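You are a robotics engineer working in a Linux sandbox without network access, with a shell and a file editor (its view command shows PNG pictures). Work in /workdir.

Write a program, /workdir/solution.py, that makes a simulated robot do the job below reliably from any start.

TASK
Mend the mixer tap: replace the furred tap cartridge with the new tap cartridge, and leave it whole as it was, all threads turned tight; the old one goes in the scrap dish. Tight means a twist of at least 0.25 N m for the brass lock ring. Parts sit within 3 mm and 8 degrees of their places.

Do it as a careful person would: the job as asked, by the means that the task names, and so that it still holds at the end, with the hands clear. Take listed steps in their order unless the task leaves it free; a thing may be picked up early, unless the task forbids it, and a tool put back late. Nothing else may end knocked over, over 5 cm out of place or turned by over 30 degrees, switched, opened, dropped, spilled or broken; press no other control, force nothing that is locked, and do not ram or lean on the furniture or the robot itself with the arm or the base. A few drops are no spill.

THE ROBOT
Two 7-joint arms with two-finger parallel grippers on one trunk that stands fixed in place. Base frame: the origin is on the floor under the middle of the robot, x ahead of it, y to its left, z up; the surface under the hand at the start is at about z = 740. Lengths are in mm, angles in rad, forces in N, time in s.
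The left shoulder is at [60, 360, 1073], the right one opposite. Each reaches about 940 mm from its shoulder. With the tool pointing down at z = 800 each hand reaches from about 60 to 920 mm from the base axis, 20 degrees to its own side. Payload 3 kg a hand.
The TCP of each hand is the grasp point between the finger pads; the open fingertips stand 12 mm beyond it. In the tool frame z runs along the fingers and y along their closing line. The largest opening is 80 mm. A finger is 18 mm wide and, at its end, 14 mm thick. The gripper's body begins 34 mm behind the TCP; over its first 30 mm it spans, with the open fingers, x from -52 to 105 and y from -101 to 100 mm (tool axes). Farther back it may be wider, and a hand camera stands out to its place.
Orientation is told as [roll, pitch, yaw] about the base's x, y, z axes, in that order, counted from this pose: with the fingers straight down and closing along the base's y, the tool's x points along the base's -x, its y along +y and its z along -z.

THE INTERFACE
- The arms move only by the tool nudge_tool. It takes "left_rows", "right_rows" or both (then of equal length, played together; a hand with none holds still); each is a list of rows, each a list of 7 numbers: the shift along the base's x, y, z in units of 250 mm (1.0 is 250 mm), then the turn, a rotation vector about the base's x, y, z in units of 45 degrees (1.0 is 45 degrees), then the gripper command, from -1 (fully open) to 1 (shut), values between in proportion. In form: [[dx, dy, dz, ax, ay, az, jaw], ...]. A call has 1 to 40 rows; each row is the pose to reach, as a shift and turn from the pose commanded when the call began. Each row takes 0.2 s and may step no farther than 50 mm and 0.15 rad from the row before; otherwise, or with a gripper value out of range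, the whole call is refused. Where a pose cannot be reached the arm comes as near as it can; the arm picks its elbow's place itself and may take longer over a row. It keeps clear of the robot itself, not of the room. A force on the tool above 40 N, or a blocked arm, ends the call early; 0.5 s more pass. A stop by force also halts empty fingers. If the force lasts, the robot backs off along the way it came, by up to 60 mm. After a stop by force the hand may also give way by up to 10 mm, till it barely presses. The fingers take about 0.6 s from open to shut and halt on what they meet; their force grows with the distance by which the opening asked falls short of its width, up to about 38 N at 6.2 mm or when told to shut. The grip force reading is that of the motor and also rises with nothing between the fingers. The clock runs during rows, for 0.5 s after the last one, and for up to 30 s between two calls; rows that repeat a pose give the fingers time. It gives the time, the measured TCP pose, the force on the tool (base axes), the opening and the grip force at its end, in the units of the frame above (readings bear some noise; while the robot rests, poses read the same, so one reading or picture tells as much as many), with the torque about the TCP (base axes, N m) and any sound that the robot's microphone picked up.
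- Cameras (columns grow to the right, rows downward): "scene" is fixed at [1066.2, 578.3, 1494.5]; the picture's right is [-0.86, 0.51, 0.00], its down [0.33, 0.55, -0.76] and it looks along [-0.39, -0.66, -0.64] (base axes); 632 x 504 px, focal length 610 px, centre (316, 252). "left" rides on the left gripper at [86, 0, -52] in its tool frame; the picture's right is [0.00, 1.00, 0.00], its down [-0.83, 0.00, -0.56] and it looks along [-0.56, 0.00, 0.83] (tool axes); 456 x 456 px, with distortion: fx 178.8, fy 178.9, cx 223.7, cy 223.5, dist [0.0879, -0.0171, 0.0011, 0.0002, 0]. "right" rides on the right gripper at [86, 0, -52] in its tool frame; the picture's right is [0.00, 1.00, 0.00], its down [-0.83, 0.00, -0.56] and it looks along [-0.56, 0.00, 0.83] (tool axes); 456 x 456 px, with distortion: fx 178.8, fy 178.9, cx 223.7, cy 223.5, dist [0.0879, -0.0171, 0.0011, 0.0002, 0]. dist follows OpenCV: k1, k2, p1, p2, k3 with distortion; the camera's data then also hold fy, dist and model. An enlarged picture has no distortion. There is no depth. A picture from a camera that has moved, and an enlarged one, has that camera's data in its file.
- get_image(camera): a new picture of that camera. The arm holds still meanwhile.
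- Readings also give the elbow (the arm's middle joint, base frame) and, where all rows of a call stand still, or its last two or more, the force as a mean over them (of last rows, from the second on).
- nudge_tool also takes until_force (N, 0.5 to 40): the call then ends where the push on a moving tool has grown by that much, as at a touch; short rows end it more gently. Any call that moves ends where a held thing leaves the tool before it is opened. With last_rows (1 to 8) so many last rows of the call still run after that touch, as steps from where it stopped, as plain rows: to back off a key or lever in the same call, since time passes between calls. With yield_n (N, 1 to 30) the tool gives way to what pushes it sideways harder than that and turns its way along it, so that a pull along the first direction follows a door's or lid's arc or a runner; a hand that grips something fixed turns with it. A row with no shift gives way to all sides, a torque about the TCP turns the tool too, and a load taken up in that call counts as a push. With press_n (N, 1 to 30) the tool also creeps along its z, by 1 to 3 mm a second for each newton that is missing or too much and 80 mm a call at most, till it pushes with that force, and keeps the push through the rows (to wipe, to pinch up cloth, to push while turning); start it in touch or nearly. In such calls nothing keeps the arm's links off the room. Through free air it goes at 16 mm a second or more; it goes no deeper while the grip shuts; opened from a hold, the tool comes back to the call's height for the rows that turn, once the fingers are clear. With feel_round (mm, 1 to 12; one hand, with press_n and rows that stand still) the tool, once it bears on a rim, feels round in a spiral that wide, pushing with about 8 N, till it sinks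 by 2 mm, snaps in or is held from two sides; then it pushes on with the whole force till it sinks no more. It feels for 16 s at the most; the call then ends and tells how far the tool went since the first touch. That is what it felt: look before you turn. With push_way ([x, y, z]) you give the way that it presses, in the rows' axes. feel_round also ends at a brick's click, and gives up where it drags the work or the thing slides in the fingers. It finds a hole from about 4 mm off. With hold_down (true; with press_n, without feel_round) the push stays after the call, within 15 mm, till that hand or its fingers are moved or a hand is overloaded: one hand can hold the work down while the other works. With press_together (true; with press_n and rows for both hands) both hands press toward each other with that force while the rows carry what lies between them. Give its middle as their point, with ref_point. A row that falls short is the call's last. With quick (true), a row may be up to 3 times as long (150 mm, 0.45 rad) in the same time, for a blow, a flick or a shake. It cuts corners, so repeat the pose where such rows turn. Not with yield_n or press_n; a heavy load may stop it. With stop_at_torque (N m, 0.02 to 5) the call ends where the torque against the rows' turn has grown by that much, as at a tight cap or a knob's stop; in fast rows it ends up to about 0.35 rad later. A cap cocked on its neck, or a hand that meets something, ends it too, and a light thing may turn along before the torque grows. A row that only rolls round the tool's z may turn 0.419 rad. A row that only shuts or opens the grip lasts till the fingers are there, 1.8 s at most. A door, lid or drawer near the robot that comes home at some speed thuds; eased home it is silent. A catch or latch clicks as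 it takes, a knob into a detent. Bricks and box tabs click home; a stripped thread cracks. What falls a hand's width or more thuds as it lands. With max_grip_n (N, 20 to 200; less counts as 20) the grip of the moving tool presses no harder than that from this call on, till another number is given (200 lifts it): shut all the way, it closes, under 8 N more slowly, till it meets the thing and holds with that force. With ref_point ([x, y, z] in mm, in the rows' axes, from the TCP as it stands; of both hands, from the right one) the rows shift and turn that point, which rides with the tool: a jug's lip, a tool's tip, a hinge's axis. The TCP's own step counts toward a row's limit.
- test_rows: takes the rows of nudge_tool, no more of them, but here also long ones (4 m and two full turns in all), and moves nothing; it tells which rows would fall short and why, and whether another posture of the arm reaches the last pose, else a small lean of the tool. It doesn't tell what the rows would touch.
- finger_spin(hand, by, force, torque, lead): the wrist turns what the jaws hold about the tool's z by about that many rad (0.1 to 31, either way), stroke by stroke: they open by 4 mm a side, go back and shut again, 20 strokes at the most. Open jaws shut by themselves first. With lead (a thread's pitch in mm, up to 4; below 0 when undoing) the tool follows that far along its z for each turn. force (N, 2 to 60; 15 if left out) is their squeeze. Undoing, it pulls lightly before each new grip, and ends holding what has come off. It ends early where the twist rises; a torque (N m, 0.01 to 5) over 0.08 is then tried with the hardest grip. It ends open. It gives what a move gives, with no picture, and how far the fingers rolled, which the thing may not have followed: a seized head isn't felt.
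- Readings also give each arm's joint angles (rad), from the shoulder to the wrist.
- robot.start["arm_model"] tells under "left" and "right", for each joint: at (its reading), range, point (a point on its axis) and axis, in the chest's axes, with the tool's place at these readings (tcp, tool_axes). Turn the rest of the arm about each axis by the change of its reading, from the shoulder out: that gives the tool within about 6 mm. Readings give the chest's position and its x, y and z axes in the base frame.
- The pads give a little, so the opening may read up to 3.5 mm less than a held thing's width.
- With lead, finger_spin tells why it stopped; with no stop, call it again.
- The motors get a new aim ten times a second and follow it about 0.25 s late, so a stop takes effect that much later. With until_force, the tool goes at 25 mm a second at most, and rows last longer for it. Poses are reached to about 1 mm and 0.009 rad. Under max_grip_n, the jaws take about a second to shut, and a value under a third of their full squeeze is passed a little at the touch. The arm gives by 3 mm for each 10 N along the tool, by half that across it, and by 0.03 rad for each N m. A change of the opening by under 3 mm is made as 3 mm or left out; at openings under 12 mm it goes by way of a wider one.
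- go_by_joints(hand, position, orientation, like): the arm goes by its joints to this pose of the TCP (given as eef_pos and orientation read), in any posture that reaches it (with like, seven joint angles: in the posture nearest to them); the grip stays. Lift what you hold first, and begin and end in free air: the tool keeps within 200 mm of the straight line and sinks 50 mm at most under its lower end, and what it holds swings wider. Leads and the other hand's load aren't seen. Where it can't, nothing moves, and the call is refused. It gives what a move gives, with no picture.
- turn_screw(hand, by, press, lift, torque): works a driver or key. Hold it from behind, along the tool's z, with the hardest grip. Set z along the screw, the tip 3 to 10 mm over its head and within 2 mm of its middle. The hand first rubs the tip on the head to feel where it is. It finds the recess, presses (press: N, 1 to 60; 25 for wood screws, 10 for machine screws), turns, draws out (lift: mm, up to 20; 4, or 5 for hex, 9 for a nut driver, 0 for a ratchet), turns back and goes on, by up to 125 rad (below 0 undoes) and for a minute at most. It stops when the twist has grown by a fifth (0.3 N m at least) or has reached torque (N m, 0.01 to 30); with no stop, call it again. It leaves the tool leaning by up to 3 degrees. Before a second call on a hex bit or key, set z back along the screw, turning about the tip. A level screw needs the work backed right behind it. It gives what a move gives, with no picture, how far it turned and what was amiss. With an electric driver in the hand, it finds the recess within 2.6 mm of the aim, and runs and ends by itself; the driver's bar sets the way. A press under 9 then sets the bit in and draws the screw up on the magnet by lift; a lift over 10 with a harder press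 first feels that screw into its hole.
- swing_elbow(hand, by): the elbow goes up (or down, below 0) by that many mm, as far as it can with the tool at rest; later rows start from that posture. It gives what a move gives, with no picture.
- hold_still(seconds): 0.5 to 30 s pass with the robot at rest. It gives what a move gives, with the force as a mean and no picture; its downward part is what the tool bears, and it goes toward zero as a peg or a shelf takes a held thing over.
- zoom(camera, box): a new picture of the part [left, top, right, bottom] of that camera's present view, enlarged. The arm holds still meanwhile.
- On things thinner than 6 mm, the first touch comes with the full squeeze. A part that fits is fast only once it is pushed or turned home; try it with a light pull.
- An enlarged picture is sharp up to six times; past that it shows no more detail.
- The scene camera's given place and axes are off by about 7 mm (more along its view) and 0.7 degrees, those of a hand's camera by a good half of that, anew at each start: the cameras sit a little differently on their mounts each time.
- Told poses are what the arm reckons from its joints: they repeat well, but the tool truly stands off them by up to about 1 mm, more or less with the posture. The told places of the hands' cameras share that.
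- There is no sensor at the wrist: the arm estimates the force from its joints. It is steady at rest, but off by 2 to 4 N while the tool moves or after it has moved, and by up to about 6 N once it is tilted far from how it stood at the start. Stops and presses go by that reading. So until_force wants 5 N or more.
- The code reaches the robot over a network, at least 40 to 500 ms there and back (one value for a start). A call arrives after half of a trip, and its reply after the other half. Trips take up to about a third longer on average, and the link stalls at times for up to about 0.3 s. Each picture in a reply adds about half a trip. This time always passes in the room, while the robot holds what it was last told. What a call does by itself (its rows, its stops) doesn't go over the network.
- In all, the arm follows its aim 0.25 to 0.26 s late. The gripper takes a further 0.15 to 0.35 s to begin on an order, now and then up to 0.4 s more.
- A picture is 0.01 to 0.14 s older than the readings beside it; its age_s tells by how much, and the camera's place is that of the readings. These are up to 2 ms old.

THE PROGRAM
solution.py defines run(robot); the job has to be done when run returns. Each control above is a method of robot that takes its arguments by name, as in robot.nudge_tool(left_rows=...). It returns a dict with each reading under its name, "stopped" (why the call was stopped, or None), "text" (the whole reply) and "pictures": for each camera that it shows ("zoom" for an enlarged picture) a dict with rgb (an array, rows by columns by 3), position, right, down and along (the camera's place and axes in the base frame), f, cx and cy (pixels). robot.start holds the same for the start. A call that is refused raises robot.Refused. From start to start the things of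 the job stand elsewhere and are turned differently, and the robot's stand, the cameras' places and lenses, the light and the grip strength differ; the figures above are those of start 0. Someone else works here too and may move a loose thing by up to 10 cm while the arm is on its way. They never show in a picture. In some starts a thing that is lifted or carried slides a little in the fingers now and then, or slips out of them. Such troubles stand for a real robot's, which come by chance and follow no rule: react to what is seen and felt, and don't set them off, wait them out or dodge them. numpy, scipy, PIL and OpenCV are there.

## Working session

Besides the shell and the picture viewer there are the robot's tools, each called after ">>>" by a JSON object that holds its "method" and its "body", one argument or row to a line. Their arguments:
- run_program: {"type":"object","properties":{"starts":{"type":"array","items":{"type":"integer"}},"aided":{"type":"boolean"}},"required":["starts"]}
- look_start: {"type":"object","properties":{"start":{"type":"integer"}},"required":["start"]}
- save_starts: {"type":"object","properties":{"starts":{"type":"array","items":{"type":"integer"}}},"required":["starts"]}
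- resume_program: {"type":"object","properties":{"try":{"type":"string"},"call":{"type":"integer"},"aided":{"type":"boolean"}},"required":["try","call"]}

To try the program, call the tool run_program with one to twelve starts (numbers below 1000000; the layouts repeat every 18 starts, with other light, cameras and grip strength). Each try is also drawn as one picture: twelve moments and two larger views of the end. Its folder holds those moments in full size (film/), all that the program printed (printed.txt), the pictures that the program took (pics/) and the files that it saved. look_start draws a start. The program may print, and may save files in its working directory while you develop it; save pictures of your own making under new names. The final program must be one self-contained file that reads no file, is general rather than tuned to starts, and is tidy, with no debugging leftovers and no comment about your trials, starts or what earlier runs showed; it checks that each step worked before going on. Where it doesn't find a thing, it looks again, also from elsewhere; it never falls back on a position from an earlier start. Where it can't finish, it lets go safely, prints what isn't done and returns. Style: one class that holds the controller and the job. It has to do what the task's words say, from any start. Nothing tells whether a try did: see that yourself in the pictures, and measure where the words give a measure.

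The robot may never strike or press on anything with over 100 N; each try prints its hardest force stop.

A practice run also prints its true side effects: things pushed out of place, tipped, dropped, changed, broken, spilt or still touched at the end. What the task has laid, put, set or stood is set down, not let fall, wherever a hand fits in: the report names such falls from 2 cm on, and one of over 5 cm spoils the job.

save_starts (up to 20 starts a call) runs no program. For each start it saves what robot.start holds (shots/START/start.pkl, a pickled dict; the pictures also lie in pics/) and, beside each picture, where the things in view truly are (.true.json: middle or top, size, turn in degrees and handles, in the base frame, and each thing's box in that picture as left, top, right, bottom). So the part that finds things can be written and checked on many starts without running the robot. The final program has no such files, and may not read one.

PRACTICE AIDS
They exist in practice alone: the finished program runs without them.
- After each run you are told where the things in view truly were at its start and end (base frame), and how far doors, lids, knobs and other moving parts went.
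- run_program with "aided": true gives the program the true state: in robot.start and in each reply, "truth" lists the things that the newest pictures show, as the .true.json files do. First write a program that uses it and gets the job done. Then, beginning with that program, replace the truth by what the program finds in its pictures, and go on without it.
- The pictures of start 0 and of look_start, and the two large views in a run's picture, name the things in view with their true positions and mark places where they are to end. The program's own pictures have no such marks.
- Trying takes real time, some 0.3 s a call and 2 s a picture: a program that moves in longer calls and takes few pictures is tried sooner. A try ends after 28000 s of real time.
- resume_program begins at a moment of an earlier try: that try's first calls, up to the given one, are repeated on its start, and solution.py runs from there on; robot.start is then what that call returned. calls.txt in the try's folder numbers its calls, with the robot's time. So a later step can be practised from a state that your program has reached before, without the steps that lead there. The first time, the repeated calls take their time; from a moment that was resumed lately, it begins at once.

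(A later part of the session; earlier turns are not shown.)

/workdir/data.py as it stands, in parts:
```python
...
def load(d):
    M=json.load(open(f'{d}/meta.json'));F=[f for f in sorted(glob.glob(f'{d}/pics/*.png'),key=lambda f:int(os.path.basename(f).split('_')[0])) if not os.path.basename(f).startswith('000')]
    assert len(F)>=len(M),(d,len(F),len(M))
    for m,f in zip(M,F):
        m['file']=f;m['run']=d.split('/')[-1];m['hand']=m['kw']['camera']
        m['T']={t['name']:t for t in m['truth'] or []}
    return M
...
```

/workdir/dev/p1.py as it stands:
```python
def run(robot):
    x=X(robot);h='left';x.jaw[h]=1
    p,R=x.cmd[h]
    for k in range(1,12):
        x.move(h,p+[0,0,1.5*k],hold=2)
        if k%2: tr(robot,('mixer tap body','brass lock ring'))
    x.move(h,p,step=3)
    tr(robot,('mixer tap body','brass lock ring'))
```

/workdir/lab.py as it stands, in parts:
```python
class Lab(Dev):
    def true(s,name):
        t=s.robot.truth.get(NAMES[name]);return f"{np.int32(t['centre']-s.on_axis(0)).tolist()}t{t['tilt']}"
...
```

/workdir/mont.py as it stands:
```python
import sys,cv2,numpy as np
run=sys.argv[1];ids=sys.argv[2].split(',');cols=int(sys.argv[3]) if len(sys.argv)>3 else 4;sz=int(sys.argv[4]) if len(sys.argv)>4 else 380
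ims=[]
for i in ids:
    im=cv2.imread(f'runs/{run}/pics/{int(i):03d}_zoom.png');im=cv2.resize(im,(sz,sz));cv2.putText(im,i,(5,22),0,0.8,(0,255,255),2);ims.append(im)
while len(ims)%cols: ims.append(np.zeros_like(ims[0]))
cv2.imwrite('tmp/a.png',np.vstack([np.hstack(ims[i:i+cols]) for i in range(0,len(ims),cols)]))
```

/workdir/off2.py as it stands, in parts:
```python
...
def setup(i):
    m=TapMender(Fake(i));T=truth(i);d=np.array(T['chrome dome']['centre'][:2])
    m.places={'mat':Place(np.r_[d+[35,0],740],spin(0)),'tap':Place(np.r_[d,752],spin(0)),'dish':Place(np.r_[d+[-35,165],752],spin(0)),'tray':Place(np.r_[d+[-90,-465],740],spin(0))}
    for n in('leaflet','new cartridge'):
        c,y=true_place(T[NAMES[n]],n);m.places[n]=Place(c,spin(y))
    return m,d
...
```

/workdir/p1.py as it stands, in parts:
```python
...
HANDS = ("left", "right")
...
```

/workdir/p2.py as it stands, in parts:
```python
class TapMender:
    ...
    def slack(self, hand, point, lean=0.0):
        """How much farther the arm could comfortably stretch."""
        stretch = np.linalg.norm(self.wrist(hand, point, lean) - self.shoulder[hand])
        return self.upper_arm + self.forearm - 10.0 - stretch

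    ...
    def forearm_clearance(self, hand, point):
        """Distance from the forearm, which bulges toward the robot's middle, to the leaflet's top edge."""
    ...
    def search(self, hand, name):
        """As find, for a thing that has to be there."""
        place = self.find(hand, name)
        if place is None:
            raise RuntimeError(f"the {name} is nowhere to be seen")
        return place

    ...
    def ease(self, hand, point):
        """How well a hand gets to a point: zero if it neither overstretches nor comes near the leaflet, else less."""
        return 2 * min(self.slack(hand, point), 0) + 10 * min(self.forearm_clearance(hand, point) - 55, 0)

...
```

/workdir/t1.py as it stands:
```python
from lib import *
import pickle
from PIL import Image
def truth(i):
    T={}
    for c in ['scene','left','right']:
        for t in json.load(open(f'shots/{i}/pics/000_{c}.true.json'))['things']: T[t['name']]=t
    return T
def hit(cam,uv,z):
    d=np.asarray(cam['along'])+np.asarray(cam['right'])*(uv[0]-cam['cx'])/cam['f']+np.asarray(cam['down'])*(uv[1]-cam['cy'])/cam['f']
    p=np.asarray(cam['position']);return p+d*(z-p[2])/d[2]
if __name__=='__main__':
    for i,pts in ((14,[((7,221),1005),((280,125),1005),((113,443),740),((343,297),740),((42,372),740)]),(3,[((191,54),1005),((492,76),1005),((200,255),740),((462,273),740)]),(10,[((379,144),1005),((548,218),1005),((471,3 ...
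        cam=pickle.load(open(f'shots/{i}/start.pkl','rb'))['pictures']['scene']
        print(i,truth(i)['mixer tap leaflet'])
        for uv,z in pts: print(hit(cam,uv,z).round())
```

```bash
cd /workdir && python3 mont.py 039_start413 267,274,278,291,292,293,296,297,302,310,311,312,330,331,332,338,346,353,364,383,389,415,433,436 6 260; sed -n 255,300p runs/039_start413/calls.txt | tr '\n' ' '
```

```text
255 408.9 s zoom 256 409.2 s zoom 257 411.9 s zoom 258 416.1 s nudge_tool 259 417.3 s nudge_tool 260 418.8 s nudge_tool 261 418.9 s zoom 262 422.0 s nudge_tool 263 423.0 s nudge_tool 264 425.3 s nudge_tool 265 426.9 s nudge_tool 266 428.2 s nudge_tool 267 429.6 s nudge_tool 268 432.6 s nudge_tool 269 432.8 s zoom 270 433.5 s zoom 271 434.3 s zoom 272 437.7 s nudge_tool 273 440.1 s nudge_tool 274 441.5 s nudge_tool 275 458.7 s nudge_tool 276 460.6 s nudge_tool 277 461.9 s nudge_tool 278 463.2 s nudge_tool 279 473.0 s nudge_tool 280 474.9 s nudge_tool 281 478.3 s nudge_tool 282 480.3 s nudge_tool 283 482.4 s nudge_tool 284 483.4 s nudge_tool 285 485.1 s nudge_tool 286 486.8 s nudge_tool 287 486.9 s zoom 288 487.6 s zoom 289 488.4 s zoom 290 489.8 s nudge_tool 291 491.4 s nudge_tool 292 492.8 s nudge_tool 293 492.9 s zoom 294 493.7 s zoom 295 494.4 s zoom 296 496.0 s nudge_tool 297 498.3 s nudge_tool 298 499.7 s nudge_tool 299 502.6 s nudge_tool 300 503.4 s nudge_tool 
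```

View /workdir/tmp/a.png

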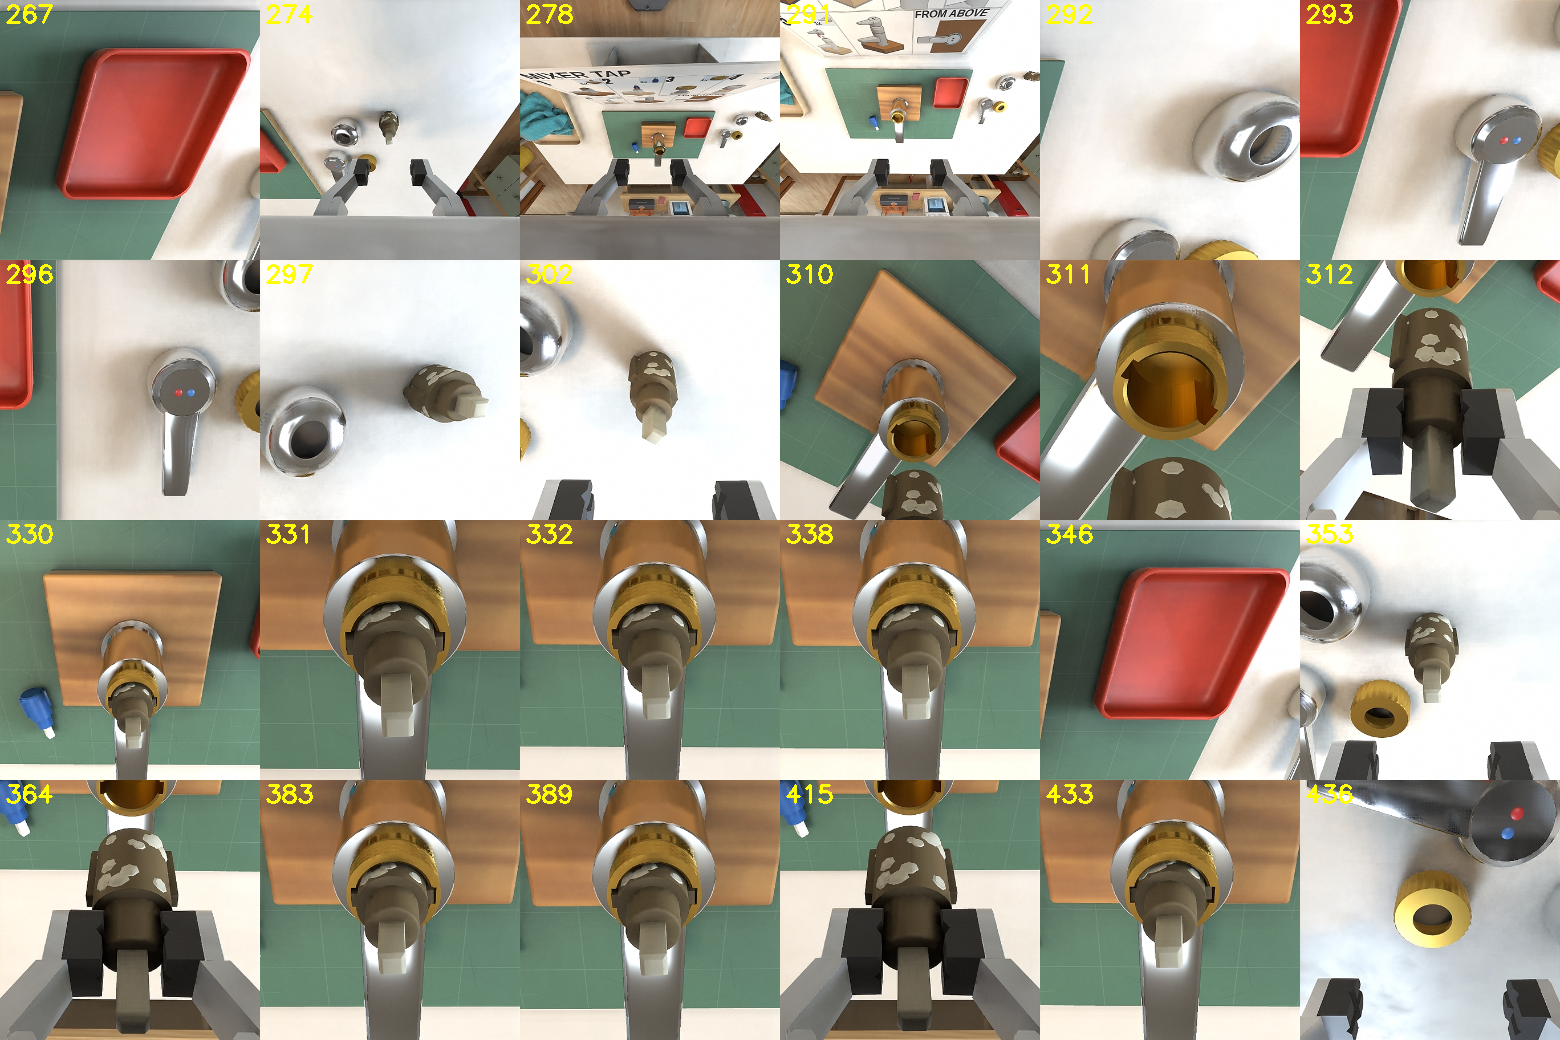

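```bash
cd /workdir && ls runs | sed 's/_.*//' | sort -u | tr '\n' ' '; echo; for f in runs/*/log.txt; do d=$(dirname $f); if ! grep -q DROP $f; then grep -n -E "left the tool|leaves the tool" $f | sed -E 's/ F \[.*//' | sed "s#^#$(basename $d) #" | cut -c1-200; fi; done | head -60
```

```text
002 003 004 005 006 008 009 010 011 012 013 014 015 016 017 018 019 020 021 022 023 024 025 026 027 028 029 030 031 032 033 034 035 036 037 038 039 
021_start0 244:168 298.9 screw_ring_on/fetch/rise l 3 [0.0, 0.0, 40.0] 0.0  -> [779.6, 508.1, 792.1] [0.0, 0.0, 1.574]
024_start200 224:148 265.4 fit/put_on/over_tap/over_block/travel/go/move r 5 [-6.2, 196.8, 0.0] -0.54  -> [625.1, -44.3, 964.8] [-0.007, 0.002, 0.222]
024_start200 245:164 294.0 fit/put_on/fetch/hand_over/travel/go/move r 20 [-93.4, 58.9, 100.0] 2.73  -> [570.3, -132.0, 1125.8] [-0.002, -0.003, 0.08]
024_start209 224:148 295.8 fit/put_on/over_tap/over_block/travel/go/move r 9 [-13.6, 191.5, 0.0] 1.25  -> [676.8, 27.8, 965.5] [0.0, -0.003, -0.405]
030_start317 357:244 427.5 fit/put_on/over_tap/over_block/travel/go/move r 12 [-16.4, 134.1, 0.0] -1.58  -> [687.5, -40.5, 965.4] [0.0, 0.0, 1.536]
```

```bash
cd /workdir && for d in runs/03[3-8]_*; do if grep -q " LAB " $d/log.txt 2>/dev/null; then echo "$(basename $d) $(tail -n 3 $d/printed.txt | grep -o '[0-9]* [a-z ]* \[[-0-9, ]*\]t[0-9.]* FAIL' | tr '\n' ';') n=$(grep -c ' LAB ' $d/log.txt)"; fi; done
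```

```text
033_start360 490 ring [21, 237, 757]t152 FAIL; n=4
033_start362 555 old c [-4, 71, 799]t90 FAIL; n=5
033_start363 364 ring [-272, -305, 748]t180 FAIL; n=4
033_start365 352 old c [44, 34, 818]t0 FAIL; n=2
033_start367 474 dome [2, -2, 876]t0 FAIL; n=6
033_start369 456 lever [153, 309, 757]t90 FAIL; n=4
033_start371 453 lever [33, -82, 803]t0 FAIL; n=5
033_start373  n=6
038_start378 618 ring [-52, -328, 748]t180 FAIL; n=3
038_start380 253 dome [410, 207, 24]t90 FAIL;465 lever [247, 21, 756]t0 FAIL; n=3
038_start382 697 lever [75, -220, 765]t158 FAIL; n=5
038_start384 388 lever [144, -13, 764]t176 FAIL; n=3
038_start386  n=6
038_start388  n=6
038_start391 311 ring [70, -59, 773]t90 FAIL; n=4
038_start395 1020 lever [11, 185, 792]t27 FAIL; n=6
```

```bash
cd /workdir && for d in runs/0[23]*_*; do if ! grep -q -E "DROP" $d/log.txt 2>/dev/null; then echo "$(basename $d) $(grep -o -E 'the [a-z ]+ (slipped|has slid)' $d/printed.txt | sed 's/the //' | tr '\n' ';')"; fi; done | awk '{printf "%s | ", $0}'
```

```text
020_start0  | 021_start0  | 021_start1  | 021_start12  | 021_start8  | 022_start1  | 022_start16  | 023_start16  | 024_start200 new cartridge slipped;new cartridge slipped; | 024_start201  | 024_start202  | 024_start203  | 024_start204  | 024_start205  | 024_start207  | 024_start208  | 024_start209 new cartridge slipped;ring has slid; | 024_start211  | 025_start204  | 026_start204  | 027_start204  | 030_start302  | 030_start303  | 030_start305  | 030_start308  | 030_start310  | 030_start314  | 030_start317 dome slipped; | 030_start322  | 031_start324 lever slipped; | 031_start325  | 031_start327  | 031_start329  | 031_start330 lever slipped;lever slipped; | 031_start331  | 031_start333  | 031_start334  | 031_start336  | 031_start337  | 034_start369  | 035_start369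  | 036_start369  | 037_start369  | 039_start396  | 039_start397 lever slipped; | 039_start398  | 039_start400  | 039_start402 lever slipped;dome slipped; | 039_start403  | 039_start405  | 039_start407  | 039_start409  | 039_start411  | 039_start412  | 039_start413 new cartridge slipped;dome slipped;dome slipped; | 
```

```bash
cd /workdir && grep -h -B2 -A12 " DROP " runs/038_start386/log.txt | grep -v '^      ' | cut -c1-200 | head -50
```

```text
166 249.8 drop/travel/go/move r 4 [0.0, -0.2, 129.0] 0.0  -> [708.2, -176.6, 964.2] [0.002, -0.001, 1.349] F [-0.4, 0.8, -1.6] Tz 0.2 w 16.7 g 42.2 el 1314.9 
167 252.3 drop/travel/go/move r 10 [-85.2, 115.3, 0.0] -1.35  -> [623.1, -60.5, 964.3] [-0.001, 0.002, 0.007] F [0.1, 1.8, -1.1] Tz 0.18 w 16.7 g 43.4 el 1336.0 
168 DROP (0.6394706111964152, 16.8, 'new cartridge')
169 254.8 drop/go/move r 1 [0, 0, 0] 0.0  -> [708.8, -176.9, 964.1] [-0.004, 0.001, 0.003] F [-0.9, 0.6, -1.6] Tz 0.03 w 0.0 g 33.1 el 1312.9 
170 255.6 regroup/rise l 1 [0.0, 0.0, 0.0] 0.0  -> [459.3, 468.2, 1110.0] [0.0, -0.002, 0.0] F [-1.7, 0.1, -0.8] Tz 0.03 w 40.2 g 0.0 el 1392.9 
171 256.8 regroup/let_go/jaws r 1 [0.0, 0.0, 0.0] 0.0  -> [708.8, -176.9, 964.1] [-0.004, 0.001, 0.003] F [-0.9, 0.6, -1.6] Tz 0.05 w 40.0 g 0.0 el 1312.9 
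172 257.5 regroup/rise r 1 [0.0, 0.0, 0.9] 0.0  -> [708.8, -176.9, 964.1] [-0.004, 0.001, 0.003] F [-0.9, 0.6, -1.6] Tz 0.05 w 40.0 g 0.0 el 1312.9 
173 259.4 travel/go/move r 3 [0.0, 0.0, 115.0] -0.0  -> [708.2, -176.8, 1079.0] [0.005, 0.004, 0.003] F [0.0, 1.3, -1.2] Tz 0.06 w 40.0 g 0.0 el 1333.9 
174 261.1 travel/go/move r 5 [-144.9, 88.0, 0.0] -0.0  -> [563.4, -88.5, 1079.1] [0.003, -0.002, 0.002] F [0.1, 1.0, -0.4] Tz 0.03 w 40.0 g 0.1 el 1383.0 
175  zoom {'camera': 'right', 'box': [0, 0, 456, 456]}
169 LAB new cartridge [71, -99, 783]t0
176 recover/take_off/locate/find/sightings zoom {'camera': 'right', 'box': [0, 0, 456, 456]}
177 recover/take_off/locate/find/recognise zoom {'camera': 'right', 'box': [154, 173, 230, 249]}
--
212 328.0 drop/fetch/pick_up/rise r 3 [0.0, 0.0, 40.0] 0.0  -> [700.4, -168.4, 836.3] [0.002, -0.002, 1.585] F [-0.1, 1.4, -2.5] Tz 0.05 w 16.5 g 43.0 el 1270.1 
213 329.3 drop/travel/go/move r 4 [-0.9, 0.4, 129.0] -0.0  -> [699.6, -167.9, 965.2] [0.002, -0.002, 1.585] F [-0.3, 1.3, -1.7] Tz 0.14 w 16.5 g 42.6 el 1317.9 
214 DROP (0.3381414096119845, 16.8, 'new cartridge')
215 332.4 drop/go/move r 1 [0, 0, 0] 0.0  -> [654.7, -105.2, 965.7] [0.002, -0.004, 0.658] F [1.0, -0.3, -1.0] Tz -0.11 w 0.0 g 29.8 el 1331.1 
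216 333.9 regroup/rise l 1 [0.0, 0.0, 0.0] 0.0  -> [459.0, 468.2, 1109.3] [0.0, -0.002, 0.0] F [-1.9, -0.7, -0.2] Tz 0.12 w 40.2 g 0.0 el 1393.0 
217 335.1 regroup/let_go/jaws r 1 [0.0, 0.0, 0.0] 0.0  -> [654.7, -105.2, 965.7] [0.002, -0.004, 0.658] F [1.0, -0.3, -1.0] Tz -0.08 w 40.0 g 0.0 el 1331.1 
218 335.9 regroup/rise r 1 [0.0, 0.0, 0.0] 0.0  -> [654.7, -105.2, 965.7] [0.002, -0.004, 0.658] F [1.1, -0.3, -1.0] Tz -0.11 w 40.0 g 0.0 el 1331.1 
219 337.0 travel/go/move r 3 [0.0, 0.0, 114.3] 0.0  -> [654.8, -104.9, 1080.3] [0.002, 0.0, 0.658] F [-1.1, 1.1, -2.0] Tz 0.04 w 40.0 g 0.0 el 1351.2 
220 338.7 travel/go/move r 5 [-90.8, 16.3, 0.0] -0.66  -> [563.7, -88.4, 1080.1] [0.005, 0.003, 0.003] F [1.3, 0.2, -0.6] Tz -0.08 w 40.0 g 0.0 el 1383.0 
221  zoom {'camera': 'right', 'box': [0, 0, 456, 456]}
215 LAB new cartridge [42, -60, 818]t0
222 recover/take_off/locate/find/sightings zoom {'camera': 'right', 'box': [0, 0, 456, 456]}
223 recover/take_off/locate/find/recognise zoom {'camera': 'right', 'box': [168, 172, 244, 248]}
--
364 615.1 drop/travel/go/move l 4 [0.0, 0.8, 129.0] -0.0  -> [675.6, 48.4, 965.4] [-0.002, -0.002, -1.635] F [-0.6, 0.4, -2.0] Tz -0.01 w 16.5 g 43.2 el 1298.1 ['stops so far: 1, the hardest at 40 N']
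365 618.1 drop/travel/go/move l 12 [-53.2, -108.5, 0.0] 1.64  -> [623.1, -59.9, 965.0] [0.004, 0.0, -0.005] F [-2.0, 0.3, -0.7] Tz -0.04 w 16.5 g 42.9 el 1292.0 ['stops so far: 1, the hardest at 40 N'
366 DROP (0.7613314917066712, 16.8, 'old cartridge')
367 621.1 drop/go/move l 1 [0, 0, 0] 0.0  -> [675.7, 48.5, 964.9] [0.0, 0.0, -0.002] F [-2.0, 0.7, -0.8] Tz 0.1 w 0.0 g 28.7 el 1303.1 ['stops so far: 1, the hardest at 40 N']
368 622.2 regroup/let_go/jaws l 1 [0.0, 0.0, 0.0] 0.0  -> [675.7, 48.5, 964.9] [0.0, 0.0, -0.002] F [-2.0, 0.6, -0.7] Tz 0.11 w 40.0 g 0.1 el 1303.1 ['stops so far: 1, the hardest at 40 N']
369 623.0 regroup/rise l 1 [0.0, 0.0, 0.1] 0.0  -> [675.7, 48.5, 964.9] [0.0, 0.0, -0.002] F [-1.9, 0.6, -0.8] Tz 0.09 w 40.0 g 0.0 el 1303.1 ['stops so far: 1, the hardest at 40 N']
370 623.7 regroup/rise r 1 [0.0, 0.0, 0.0] 0.0  -> [459.8, -467.3, 1109.5] [-0.002, -0.007, -0.002] F [-1.5, -0.4, -1.4] Tz 0.23 w 40.5 g 0.1 el 1392.2 ['stops so far: 1, the hardest at 40 N']
371 624.9 travel/go/move l 3 [0.0, 0.0, 115.0] 0.0  -> [675.8, 49.0, 1080.8] [0.0, 0.0, -0.002] F [-1.9, 1.6, -2.2] Tz -0.06 w 40.0 g 0.1 el 1322.2 ['stops so far: 1, the hardest at 40 N']
372 626.3 travel/go/move l 4 [-111.9, -79.0, 0.0] 0.0  -> [563.7, -30.4, 1080.5] [0.002, -0.002, 0.0] F [-0.9, 1.9, 0.0] Tz 0.03 w 40.0 g 0.0 el 1355.9 ['stops so far: 1, the hardest at 40 N']
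373  zoom {'camera': 'left', 'box': [0, 0, 456, 456]}
367 LAB old cartridge [57, 121, 783]t0
374 627.1 recover/take_off/locate/find/sightings/travel/go/move l 1 [0.0, 0.0, 0.0] 0.0  -> [563.7, -30.4, 1080.5] [0.0, 0.0, -0.002] F [-1.0, 1.9, -0.6] Tz -0.03 w 40.0 g 0.1 el 1355.9 ['stops so far
375 recover/take_off/locate/find/sightings zoom {'camera': 'left', 'box': [0, 0, 456, 456]}
--
425 718.5 drop/fetch/pick_up/rise r 3 [0.0, 0.0, 40.0] 0.0  -> [701.0, -168.7, 835.1] [0.0, 0.004, 1.278] F [-0.9, 1.3, -4.1] Tz -0.12 w 16.7 g 43.6 el 1268.9 ['stops so far: 1, the hardest at 40 N']
426 719.8 drop/travel/go/move r 4 [-0.2, -0.5, 129.0] -0.0  -> [699.8, -169.0, 963.9] [0.002, 0.004, 1.278] F [0.1, 0.9, -2.6] Tz 0.03 w 16.7 g 42.8 el 1318.1 ['stops so far: 1, the hardest at 40 N']
427 DROP (0.17184577789249697, 16.8, 'new cartridge')
428 722.5 drop/go/move r 1 [0, 0, 0] 0.0  -> [669.2, -125.9, 964.3] [0.0, 0.0, 0.766] F [-0.6, 0.8, -1.2] Tz 0.07 w 0.0 g 33.4 el 1327.0 ['stops so far: 1, the hardest at 40 N']
429 724.0 regroup/rise l 1 [0.0, 0.0, 0.0] 0.0  -> [459.9, 468.3, 1109.9] [0.004, -0.002, 0.002] F [-1.4, 0.1, -0.6] Tz 0.13 w 40.5 g 0.1 el 1392.0 ['stops so far: 1, the hardest at 40 N']
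430 725.1 regroup/let_go/jaws r 1 [0.0, 0.0, 0.0] 0.0  -> [669.2, -125.9, 964.2] [0.0, 0.0, 0.766] F [-0.6, 0.9, -1.3] Tz 0.08 w 40.0 g 0.1 el 1326.9 ['stops so far: 1, the hardest at 40 N']
431 725.9 regroup/rise r 1 [0.0, 0.0, 0.8] 0.0  -> [669.2, -125.9, 964.2] [0.0, 0.0, 0.766] F [-0.6, 0.9, -1.3] Tz 0.07 w 40.0 g 0.0 el 1327.0 ['stops so far: 1, the hardest at 40 N']
432 727.8 travel/go/move r 3 [0.0, 0.0, 114.9] -0.0  -> [669.4, -125.3, 1078.8] [0.0, 0.0, 0.766] F [-0.7, -0.6, -0.9] Tz 0.22 w 40.0 g 0.0 el 1347.2 ['stops so far: 1, the hardest at 40 N']
```

```bash
cd /workdir && cat > t13.py <<'EOF'
import re,glob,numpy as np,sys
T={0:(774,40),1:(774,40),2:(624,40),3:(724,-60),4:(724,40),5:(674,90),6:(774,40),7:(724,90),8:(624,-60),9:(724,40),10:(724,-60),11:(674,90),12:(774,-60),13:(674,-10),14:(724,-60),15:(624,-10),16:(674,90),17:(774,40)}
rows=[]
for f in sorted(glob.glob('runs/%s_*/log.txt'%sys.argv[1])):
    txt=open(f).read();st=int(re.search(r'start(\d+)',f)[1]);t=np.array(T[st%18]);pr=open(f.replace('log.txt','printed.txt')).read()
    for m in re.finditer(r'^(\d+) LAB ([a-z ]+) \[(.*?)\]t([\d.]+)',txt,re.M):
        n=m[1];p=re.search(r'^%s [\d.]+ .*?-> \[(.*?)\]'%n,txt,re.M);p=np.array(eval(p[1]));q=np.array(eval(m[3]))
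        o=re.search(r'(?:^|\| )%s [a-z ]+ \[.*?\]t[\d.]+ (\w+)([^|\n]*)'%n,pr,re.M)
        rows.append((m[2][:5],np.int32(p[:2]-t).tolist(),int(p[2]),q.tolist(),int(float(m[4])),int(np.hypot(*(q[:2]-p[:2]+t))),o and o[1],o and len(o[2].split()),st))
rows.sort(key=lambda r:max(abs(r[1][0])*70/60,abs(r[1][1])))
for r in rows: print(*r)
EOF
python3 t13.py '03[3-8]'
```

```text
dome [0, 0] 965 [2, -2, 876] 0 3 FAIL 29 367
lever [0, 0] 963 [90, -168, 768] 0 191 ok 0 391
lever [-1, -2] 964 [75, -220, 765] 158 230 FAIL 19 382
old c [1, 5] 964 [-4, 71, 799] 90 65 FAIL 25 362
old c [5, 14] 965 [94, 284, 753] 90 284 ok 0 373
new c [-9, -21] 964 [-20, -44, 818] 0 24 ok 18 365
dome [10, -21] 965 [94, -183, 765] 180 181 ok 0 371
lever [6, -22] 965 [33, -82, 803] 0 65 FAIL 27 371
dome [22, 27] 965 [37, 43, 800] 0 21 ok 3 362
lever [19, -30] 964 [11, -58, 803] 0 28 ok 18 373
dome [22, -31] 964 [410, 207, 24] 90 455 FAIL 31 380
lever [10, -36] 965 [144, -13, 764] 176 135 FAIL 18 384
new c [30, -45] 965 [42, -60, 818] 0 18 ok 8 386
lever [46, -59] 965 [247, 21, 756] 0 216 FAIL 36 380
old c [23, 63] 964 [28, 124, 765] 90 60 ok 0 382
new c [45, -65] 964 [62, -87, 783] 0 26 ok 0 386
ring [58, -56] 964 [70, -59, 773] 90 11 FAIL 19 391
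new c [5, -69] 966 [66, -139, 765] 90 92 ok 0 367
lever [50, -71] 964 [197, -183, 767] 136 183 ok 5 362
dome [-9, -72] 965 [-13, -114, 765] 0 41 ok 0 373
ring [57, 79] 964 [69, 95, 760] 0 19 ok 0 371
ring [12, -80] 965 [16, -92, 760] 0 12 ok 0 388
old c [39, 82] 964 [44, 88, 783] 0 7 ok 0 367
lever [44, 96] 965 [153, 309, 757] 90 238 FAIL 21 369
lever [51, 98] 964 [76, 96, 768] 0 24 ok 0 367
old c [39, 101] 964 [77, 163, 779] 56 71 ok 4 369
old c [48, 103] 964 [43, 139, 767] 90 35 ok 3 373
lever [30, -106] 964 [82, -130, 769] 90 56 ok 18 373
lever [49, -108] 964 [58, -169, 769] 90 61 ok 3 363
old c [51, 108] 964 [57, 121, 783] 0 13 ok 0 386
old c [51, 108] 964 [48, 98, 783] 0 10 ok 0 386
ring [17, -109] 965 [21, -118, 760] 0 9 ok 0 388
old c [94, 71] 964 [44, 34, 818] 0 63 FAIL 30 365
lever [52, 114] 964 [92, 163, 768] 0 62 ok 0 369
old c [1, 115] 964 [24, 103, 765] 90 25 ok 10 360
new c [84, -116] 964 [71, -99, 783] 0 22 ok 0 386
new c [-52, -125] 964 [-31, -119, 767] 90 22 ok 0 367
lever [67, 125] 965 [89, 143, 768] 0 27 ok 0 367
old c [53, 128] 964 [31, 137, 764] 90 23 ok 13 382
ring [-54, -130] 965 [-48, -92, 773] 90 39 ok 2 380
ring [69, -142] 964 [132, -242, 756] 156 117 ok 1 371
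new c [-83, -146] 964 [-48, -106, 765] 90 53 ok 0 360
dome [30, -156] 963 [25, -113, 765] 0 43 ok 0 363
ring [1, 156] 964 [63, 353, 748] 180 205 ok 0 378
ring [23, 156] 965 [89, 190, 760] 180 73 ok 0 395
lever [45, -159] 965 [66, -217, 768] 0 61 ok 3 371
new c [46, -160] 964 [88, -225, 765] 90 76 ok 0 388
lever [56, -173] 965 [61, -200, 764] 176 27 ok 0 388
dome [-19, -181] 964 [-17, -172, 765] 0 10 ok 3 373
ring [53, -181] 964 [88, -396, 748] 180 217 ok 4 382
dome [-31, -181] 963 [-28, -173, 765] 0 9 ok 0 391
ring [-4, -184] 964 [-3, -226, 760] 0 41 ok 0 391
dome [110, -195] 964 [93, -163, 765] 0 36 ok 0 362
ring [-7, -195] 963 [15, -175, 772] 44 30 ok 13 386
old c [1, 196] 964 [19, 302, 753] 90 107 ok 0 378
dome [-36, 197] 964 [39, 156, 765] 180 86 ok 0 360
dome [140, -200] 965 [145, -198, 765] 0 4 ok 0 362
lever [-5, 216] 965 [18, 256, 756] 0 45 ok 2 395
lever [0, 220] 965 [11, 185, 792] 27 37 FAIL 18 395
ring [-67, -225] 965 [-48, -168, 760] 0 60 ok 4 388
dome [-42, 232] 964 [-39, 285, 753] 0 52 ok 0 395
ring [-37, 237] 964 [-42, 282, 748] 0 44 ok 0 382
old c [32, 260] 963 [97, 201, 765] 90 87 ok 3 395
ring [-82, -261] 965 [-61, -205, 760] 0 60 ok 0 388
lever [67, -263] 965 [93, -355, 752] 176 94 ok 0 369
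old c [30, 266] 964 [60, 164, 765] 90 106 ok 22 395
ring [3, 272] 964 [21, 237, 757] 152 39 FAIL 22 360
ring [-53, -298] 965 [-50, -299, 748] 0 3 ok 0 363
ring [-55, -301] 966 [-272, -305, 748] 180 216 FAIL 31 363
ring [-68, -304] 963 [-52, -328, 748] 180 28 FAIL 18 378
dome [-56, 306] 964 [-46, 270, 753] 0 37 ok 0 384
lever [-6, 384] 965 [0, 258, 757] 90 126 ok 7 384
```

```bash
cd /workdir && cat > t14.py <<'EOF'
import json,glob,numpy as np
for f in sorted(glob.glob('runs/0[23]*/meta.json')):
    M=json.load(open(f));last={};out=[]
    for m in M:
        for x in m['truth'] or []:
            n=x['name']
            if n in('mixer tap body','scrap dish','ironing tray','mixer tap leaflet') or (n=='new tap cartridge' and m['n']<110):
                c=np.array(x.get('centre',x.get('top')))
                if n in last and np.linalg.norm(c-last[n][0])>12: out.append((n[:9],last[n][1],m['n'],m['st'].split('/')[0],np.int32(c-last[n][0])[:2].tolist()))
                last[n]=(c,m['n'])
    if out: print(f.split('/')[1],out[:4])
EOF
python3 t14.py
```

```text
033_start360 [('scrap dis', 642, 661, 'shots', [-18, 103])]
```

```bash
cd /workdir && cat > t14.py <<'EOF'
import json,glob,numpy as np,re,os
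T={0:(774,40),1:(774,40),2:(624,40),3:(724,-60),4:(724,40),5:(674,90),6:(774,40),7:(724,90),8:(624,-60),9:(724,40),10:(724,-60),11:(674,90),12:(774,-60),13:(674,-10),14:(724,-60),15:(624,-10),16:(674,90),17:(774,40)}
na=0
for f in sorted(glob.glob('runs/*/meta.json')):
    M=json.load(open(f));st=int(re.search(r'start(\d+)',f)[1]);last={};out=[]
    for j in glob.glob(os.path.dirname(f)+'/pics/000_*.true.json')+glob.glob(f'shots/{st%18}/pics/*.true.json'):
        t=json.load(open(j));t=t['things'] if isinstance(t,dict) else t
        for x in t: last.setdefault(x['name'],(np.array(x.get('centre',x.get('top'))),0))
    seen=False
    for m in M:
        for x in m.get('truth') or []:
            n=x['name'];seen=True
            if n in('mixer tap body','scrap dish','ironing tray','mixer tap leaflet') or (n=='new tap cartridge' and m['n']<140):
                c=np.array(x.get('centre',x.get('top')))
                if n in last and np.linalg.norm(c-last[n][0])>12: out.append((n[:9],last[n][1],m['n'],m['st'].split('/')[0],np.int32(c-last[n][0])[:2].tolist()))
                last[n]=(c,m['n'])
    na+=seen
    if out: print(f.split('/')[1],out[:4])
print(na)
EOF
python3 t14.py
```

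```text
017_start18 [('new tap c', 120, 125, 'fit_cartridge', [-1, -1]), ('new tap c', 125, 128, 'fit_cartridge', [87, 149]), ('new tap c', 129, 134, 'fit_cartridge', [-2, 1])]
018_start101 [('new tap c', 117, 123, 'fit_cartridge', [-1, -1]), ('new tap c', 123, 127, 'fit_cartridge', [-12, 192]), ('new tap c', 128, 135, 'fit_cartridge', [-2, 0])]
018_start102 [('new tap c', 124, 129, 'fit_cartridge', [0, 0]), ('new tap c', 129, 132, 'fit_cartridge', [91, 222]), ('new tap c', 133, 138, 'fit_cartridge', [0, 0])]
018_start103 [('new tap c', 118, 123, 'fit_cartridge', [0, 0]), ('new tap c', 123, 126, 'fit_cartridge', [98, 122]), ('new tap c', 127, 133, 'fit_cartridge', [-1, 2])]
018_start104 [('new tap c', 117, 122, 'fit_cartridge', [-1, 0]), ('new tap c', 122, 125, 'fit_cartridge', [71, 110]), ('new tap c', 126, 133, 'fit_cartridge', [-1, 1])]
018_start109 [('new tap c', 119, 124, 'fit_cartridge', [0, 1]), ('new tap c', 124, 127, 'fit_cartridge', [88, 145]), ('new tap c', 128, 133, 'fit_cartridge', [-4, -2])]
018_start110 [('new tap c', 117, 122, 'fit_cartridge', [0, 0]), ('new tap c', 122, 125, 'fit_cartridge', [-5, 197]), ('new tap c', 126, 133, 'fit_cartridge', [-2, 1])]
018_start115 [('new tap c', 118, 123, 'fit_cartridge', [-1, 0]), ('new tap c', 123, 126, 'fit_cartridge', [76, 188]), ('new tap c', 127, 132, 'fit_cartridge', [-1, -1])]
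033_start360 [('scrap dis', 642, 661, 'shots', [-18, 103])]
73
```

```bash
cd /workdir && cat > off7.py <<'EOF'
from off2 import *
def clear(m,hand,point,lean):
    w=m.wrist;m.wrist=lambda h,p,l=0:w(h,p,lean)
    c=m.forearm_clearance(hand,point);del m.wrist
    return c
for i in (2,13,4,17,12):
    m,d=setup(i);print('layout',i,d)
    for x in range(760,961,30):
        row=''
        for y in range(-300,301,50):
            p=np.array([x,y+d[1],765.]);best=None
            for l in np.arange(0,.91,.1):
                for h in HANDS:
                    if best is None and m.slack(h,p,l)>=0 and clear(m,h,p,l)>=45: best=f'{h[0]}{l:.1f}'
            row+=f"{best or '--':>5}{'*' if max(m.ease(h,p) for h in HANDS)>=-250 else ' '}"
        print(x,row)
EOF
python3 off7.py
```

```text
layout 2 [624.  40.]
760  r0.0* r0.0* r0.0* r0.0* r0.0* r0.0* l0.0* l0.0* l0.0* l0.0* l0.0* l0.0* l0.0*
790  r0.0* r0.0* r0.0* r0.0* r0.0* l0.2* l0.1* l0.0* l0.0* l0.0* l0.0* l0.0* l0.0*
820  r0.0* r0.0* r0.0* r0.1* r0.2* r0.3* l0.2* l0.1* l0.1* l0.0* l0.0* l0.0* l0.0*
850  r0.1* r0.1* r0.2* r0.3* r0.4* r0.5  l0.4  l0.3* l0.2* l0.1* l0.1* l0.1* l0.1*
880  r0.3* r0.3* r0.4* r0.5*   --    --    --  l0.5* l0.4* l0.3* l0.3* l0.2* l0.2*
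910  r0.5* r0.5* r0.6*   --*   --    --    --    --    --  l0.6* l0.5* l0.4* l0.4*
940    --*   --*   --*   --    --    --    --    --    --    --*   --*   --* l0.8*
layout 13 [674. -10.]
760  r0.0* r0.0* r0.0* r0.0* r0.0* r0.0* r0.0* l0.0* l0.0* l0.0* l0.0* l0.0* l0.0*
790  r0.0* r0.0* r0.0* r0.0* r0.0* r0.0* l0.2  l0.1* l0.0* l0.0* l0.0* l0.0* l0.0*
820  r0.0* r0.0* r0.0* r0.0* r0.1  r0.2  r0.4  l0.2  l0.1  l0.1* l0.0* l0.0* l0.0*
850  r0.1* r0.1* r0.1* r0.2  r0.3  r0.4    --    --  l0.3  l0.2  l0.1* l0.1* l0.1*
880  r0.2* r0.3* r0.3* r0.4    --    --    --    --    --  l0.4  l0.3  l0.3* l0.2*
910  r0.4* r0.5* r0.6    --    --    --    --    --    --    --    --  l0.5  l0.4*
940  r0.8*   --*   --    --    --    --    --    --    --    --    --    --    --*
layout 4 [724.  40.]
760  r0.0* r0.0* r0.0* r0.0* r0.0* r0.0* l0.0* l0.0* l0.0* l0.0* l0.0* l0.0* l0.0*
790  r0.0* r0.0* r0.0* r0.0* r0.1*   --  l0.1  l0.0* l0.0* l0.0* l0.0* l0.0* l0.0*
820  r0.0* r0.0* r0.0* r0.1  r0.3    --    --  l0.2  l0.1* l0.0* l0.0* l0.0* l0.0*
850  r0.1* r0.1* r0.2    --    --    --    --    --  l0.2  l0.1  l0.1  l0.1* l0.0*
880  r0.2* r0.3*   --    --    --    --    --    --    --  l0.4  l0.3  l0.2  l0.2 
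910  r0.5*   --*   --    --    --    --    --    --    --    --    --    --  l0.5 
940    --*   --    --    --    --    --    --    --    --    --    --    --    -- 
layout 17 [774.  40.]
760  r0.0* r0.0* r0.0* r0.0*   --*   --  r0.9* l0.0* l0.0* l0.0* l0.0* l0.0* l0.0*
790  r0.0* r0.0* r0.0* r0.0*   --    --    --  l0.1* l0.0* l0.0* l0.0* l0.0* l0.0*
820  r0.0* r0.0* r0.1*   --  l0.9    --  r0.9    --  l0.1* l0.0* l0.0* l0.0* l0.0*
850  r0.1* r0.2    --    --    --  l0.9    --    --    --  l0.2  l0.1  l0.1* l0.1*
880  r0.3    --    --    --  r0.9    --  l0.9    --    --    --    --  l0.3  l0.2*
910    --    --  r0.9    --    --    --    --    --    --    --    --    --    -- 
940    --    --    --    --    --    --    --    --    --    --    --    --  l0.9 
layout 12 [774. -60.]
760  r0.0* r0.0* r0.0* r0.0* r0.0* r0.0* l0.9* l0.9  l0.9* l0.0* l0.0* l0.0* l0.0*
790  r0.0* r0.0* r0.0* r0.0* r0.0* l0.8* l0.9  l0.9  r0.9  r0.8* l0.0* l0.0* l0.0*
820  r0.0* r0.0* r0.0* r0.0* r0.1*   --  l0.8  l0.9  r0.9    --    --* l0.0* l0.0*
850  r0.0* r0.1* r0.1    --    --    --    --  l0.9    --    --    --    --  l0.1 
880  r0.2*   --    --    --    --    --  r0.9    --  l0.8  l0.9    --    --    -- 
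910    --*   --    --    --  r0.9    --    --    --    --    --  l0.9    --    -- 
940  r0.8    --    --    --    --    --    --    --    --    --    --    --    -- 
```

View /workdir/runs/039_start402/film.png

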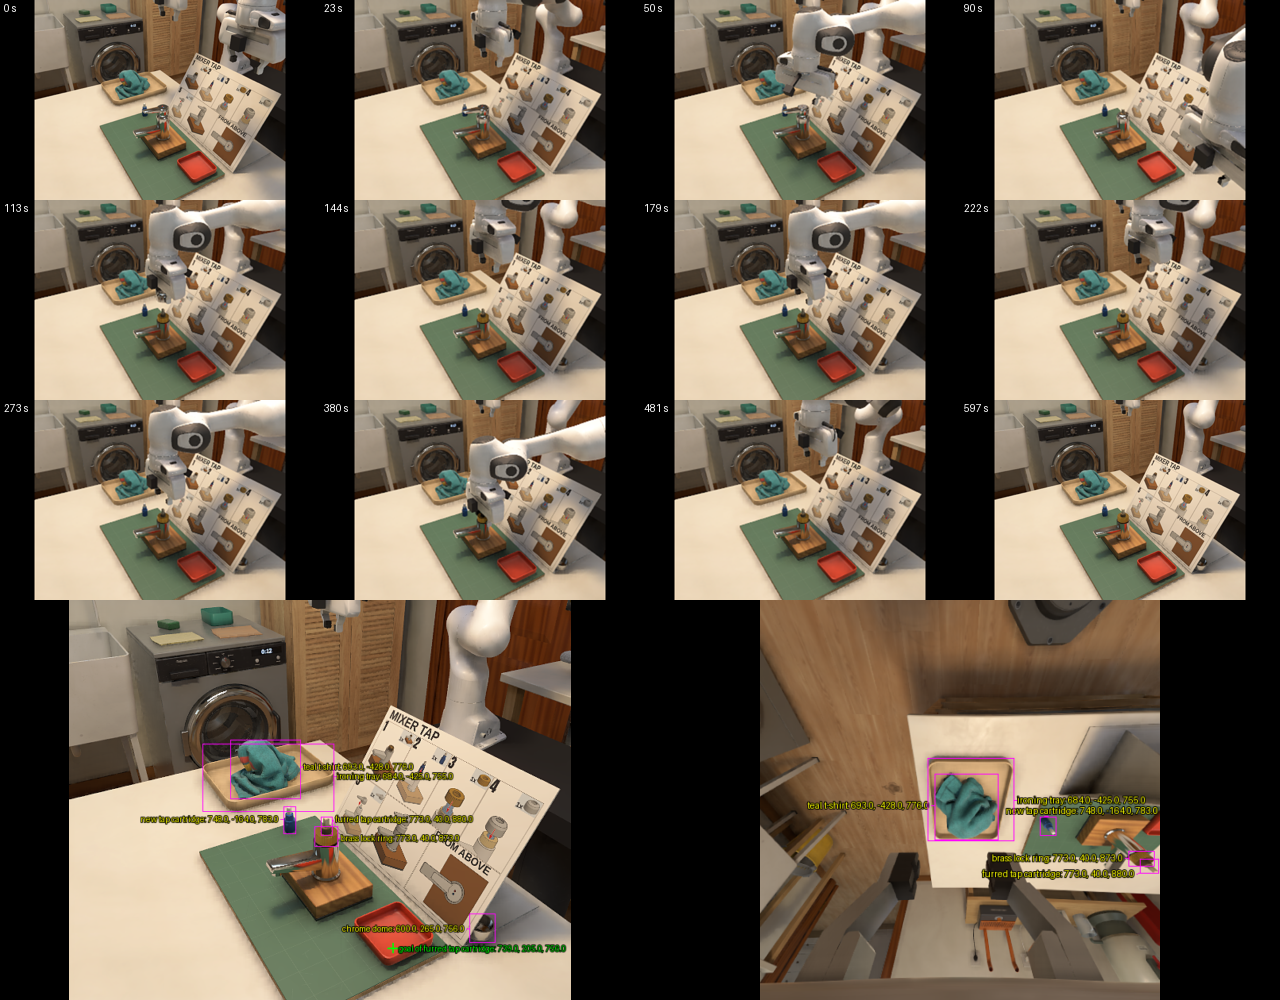

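```bash
cd /workdir && tail -n 45 runs/039_start402/calls.txt | tr '\n' ' '; ls runs/039_start402/pics/*.png | tail -12 | xargs -n1 basename | tr '\n' ' '; grep -c go_by runs/039_start402/calls.txt; python3 -c "
import pickle;s=pickle.load(open('shots/0/start.pkl','rb'));print(s['arm_model']['left']['range'],s['arm_model']['right']['range'])"; sed -n '/def withdraw/,/def take_turn/p' p2.py
```

```text
410 526.2 s zoom 411 526.3 s zoom 412 530.3 s nudge_tool 413 530.4 s zoom 414 536.4 s nudge_tool 415 538.4 s nudge_tool 416 539.9 s nudge_tool 417 540.7 s nudge_tool 418 542.1 s nudge_tool 419 546.0 s nudge_tool 420 549.0 s nudge_tool 421 551.2 s nudge_tool 422 552.6 s nudge_tool 423 553.8 s nudge_tool 424 556.3 s nudge_tool 425 556.4 s zoom 426 556.6 s zoom 427 557.2 s zoom 428 559.6 s nudge_tool 429 559.6 s zoom 430 559.8 s zoom 431 563.1 s nudge_tool 432 563.2 s zoom 433 567.0 s nudge_tool 434 567.1 s zoom 435 567.2 s zoom 436 567.8 s zoom 437 568.4 s zoom 438 569.0 s zoom 439 572.1 s nudge_tool 440 572.1 s zoom 441 572.3 s zoom 442 575.8 s nudge_tool 443 575.9 s zoom 444 576.0 s zoom 445 582.1 s nudge_tool 446 583.3 s nudge_tool 447 584.1 s nudge_tool 448 586.3 s nudge_tool 449 587.9 s nudge_tool 450 589.2 s nudge_tool 451 590.8 s nudge_tool 452 592.0 s nudge_tool 453 594.4 s nudge_tool 454 596.5 s go_by_joints 475_zoom.png 476_zoom.png 478_zoom.png 481_zoom.png 482_zoom.png 483_zoom.png 484_zoom.png 485_zoom.png 487_zoom.png 488_zoom.png 490_zoom.png 491_zoom.png 1
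[[-2.86234, 2.86234], [-1.72788, 1.72788], [-2.86234, 2.86234], [0.10472, 3.03687], [-2.86234, 2.86234], [-0.57596, 3.12414], [-3.64774, 2.07694]] [[-2.86234, 2.86234], [-1.72788, 1.72788], [-2.86234, 2.86234], [0.10472, 3.03687], [-2.86234, 2.86234], [-0.57596, 3.12414], [-3.64774, 2.07694]]
    def withdraw(self, hand):
        """Takes a hand to its berth, and untwists the upper arm there if it has wound itself up."""
        if not self.is_withdrawn(hand):
            self.travel(hand, self.berth(hand), 0.0)
            if abs(self.now[hand + "_joint angles"][2]) > 0.5:
                self.now = self.robot.go_by_joints(hand=hand, position=self.now[hand + "_eef_pos"],
                                                   orientation=self.now[hand + "_orientation"],
                                                   like=self.robot.start[hand + "_joint angles"])
                self.aim[hand] = (self.tcp(hand), self.turn(hand))

    def take_turn(self, hand):
```

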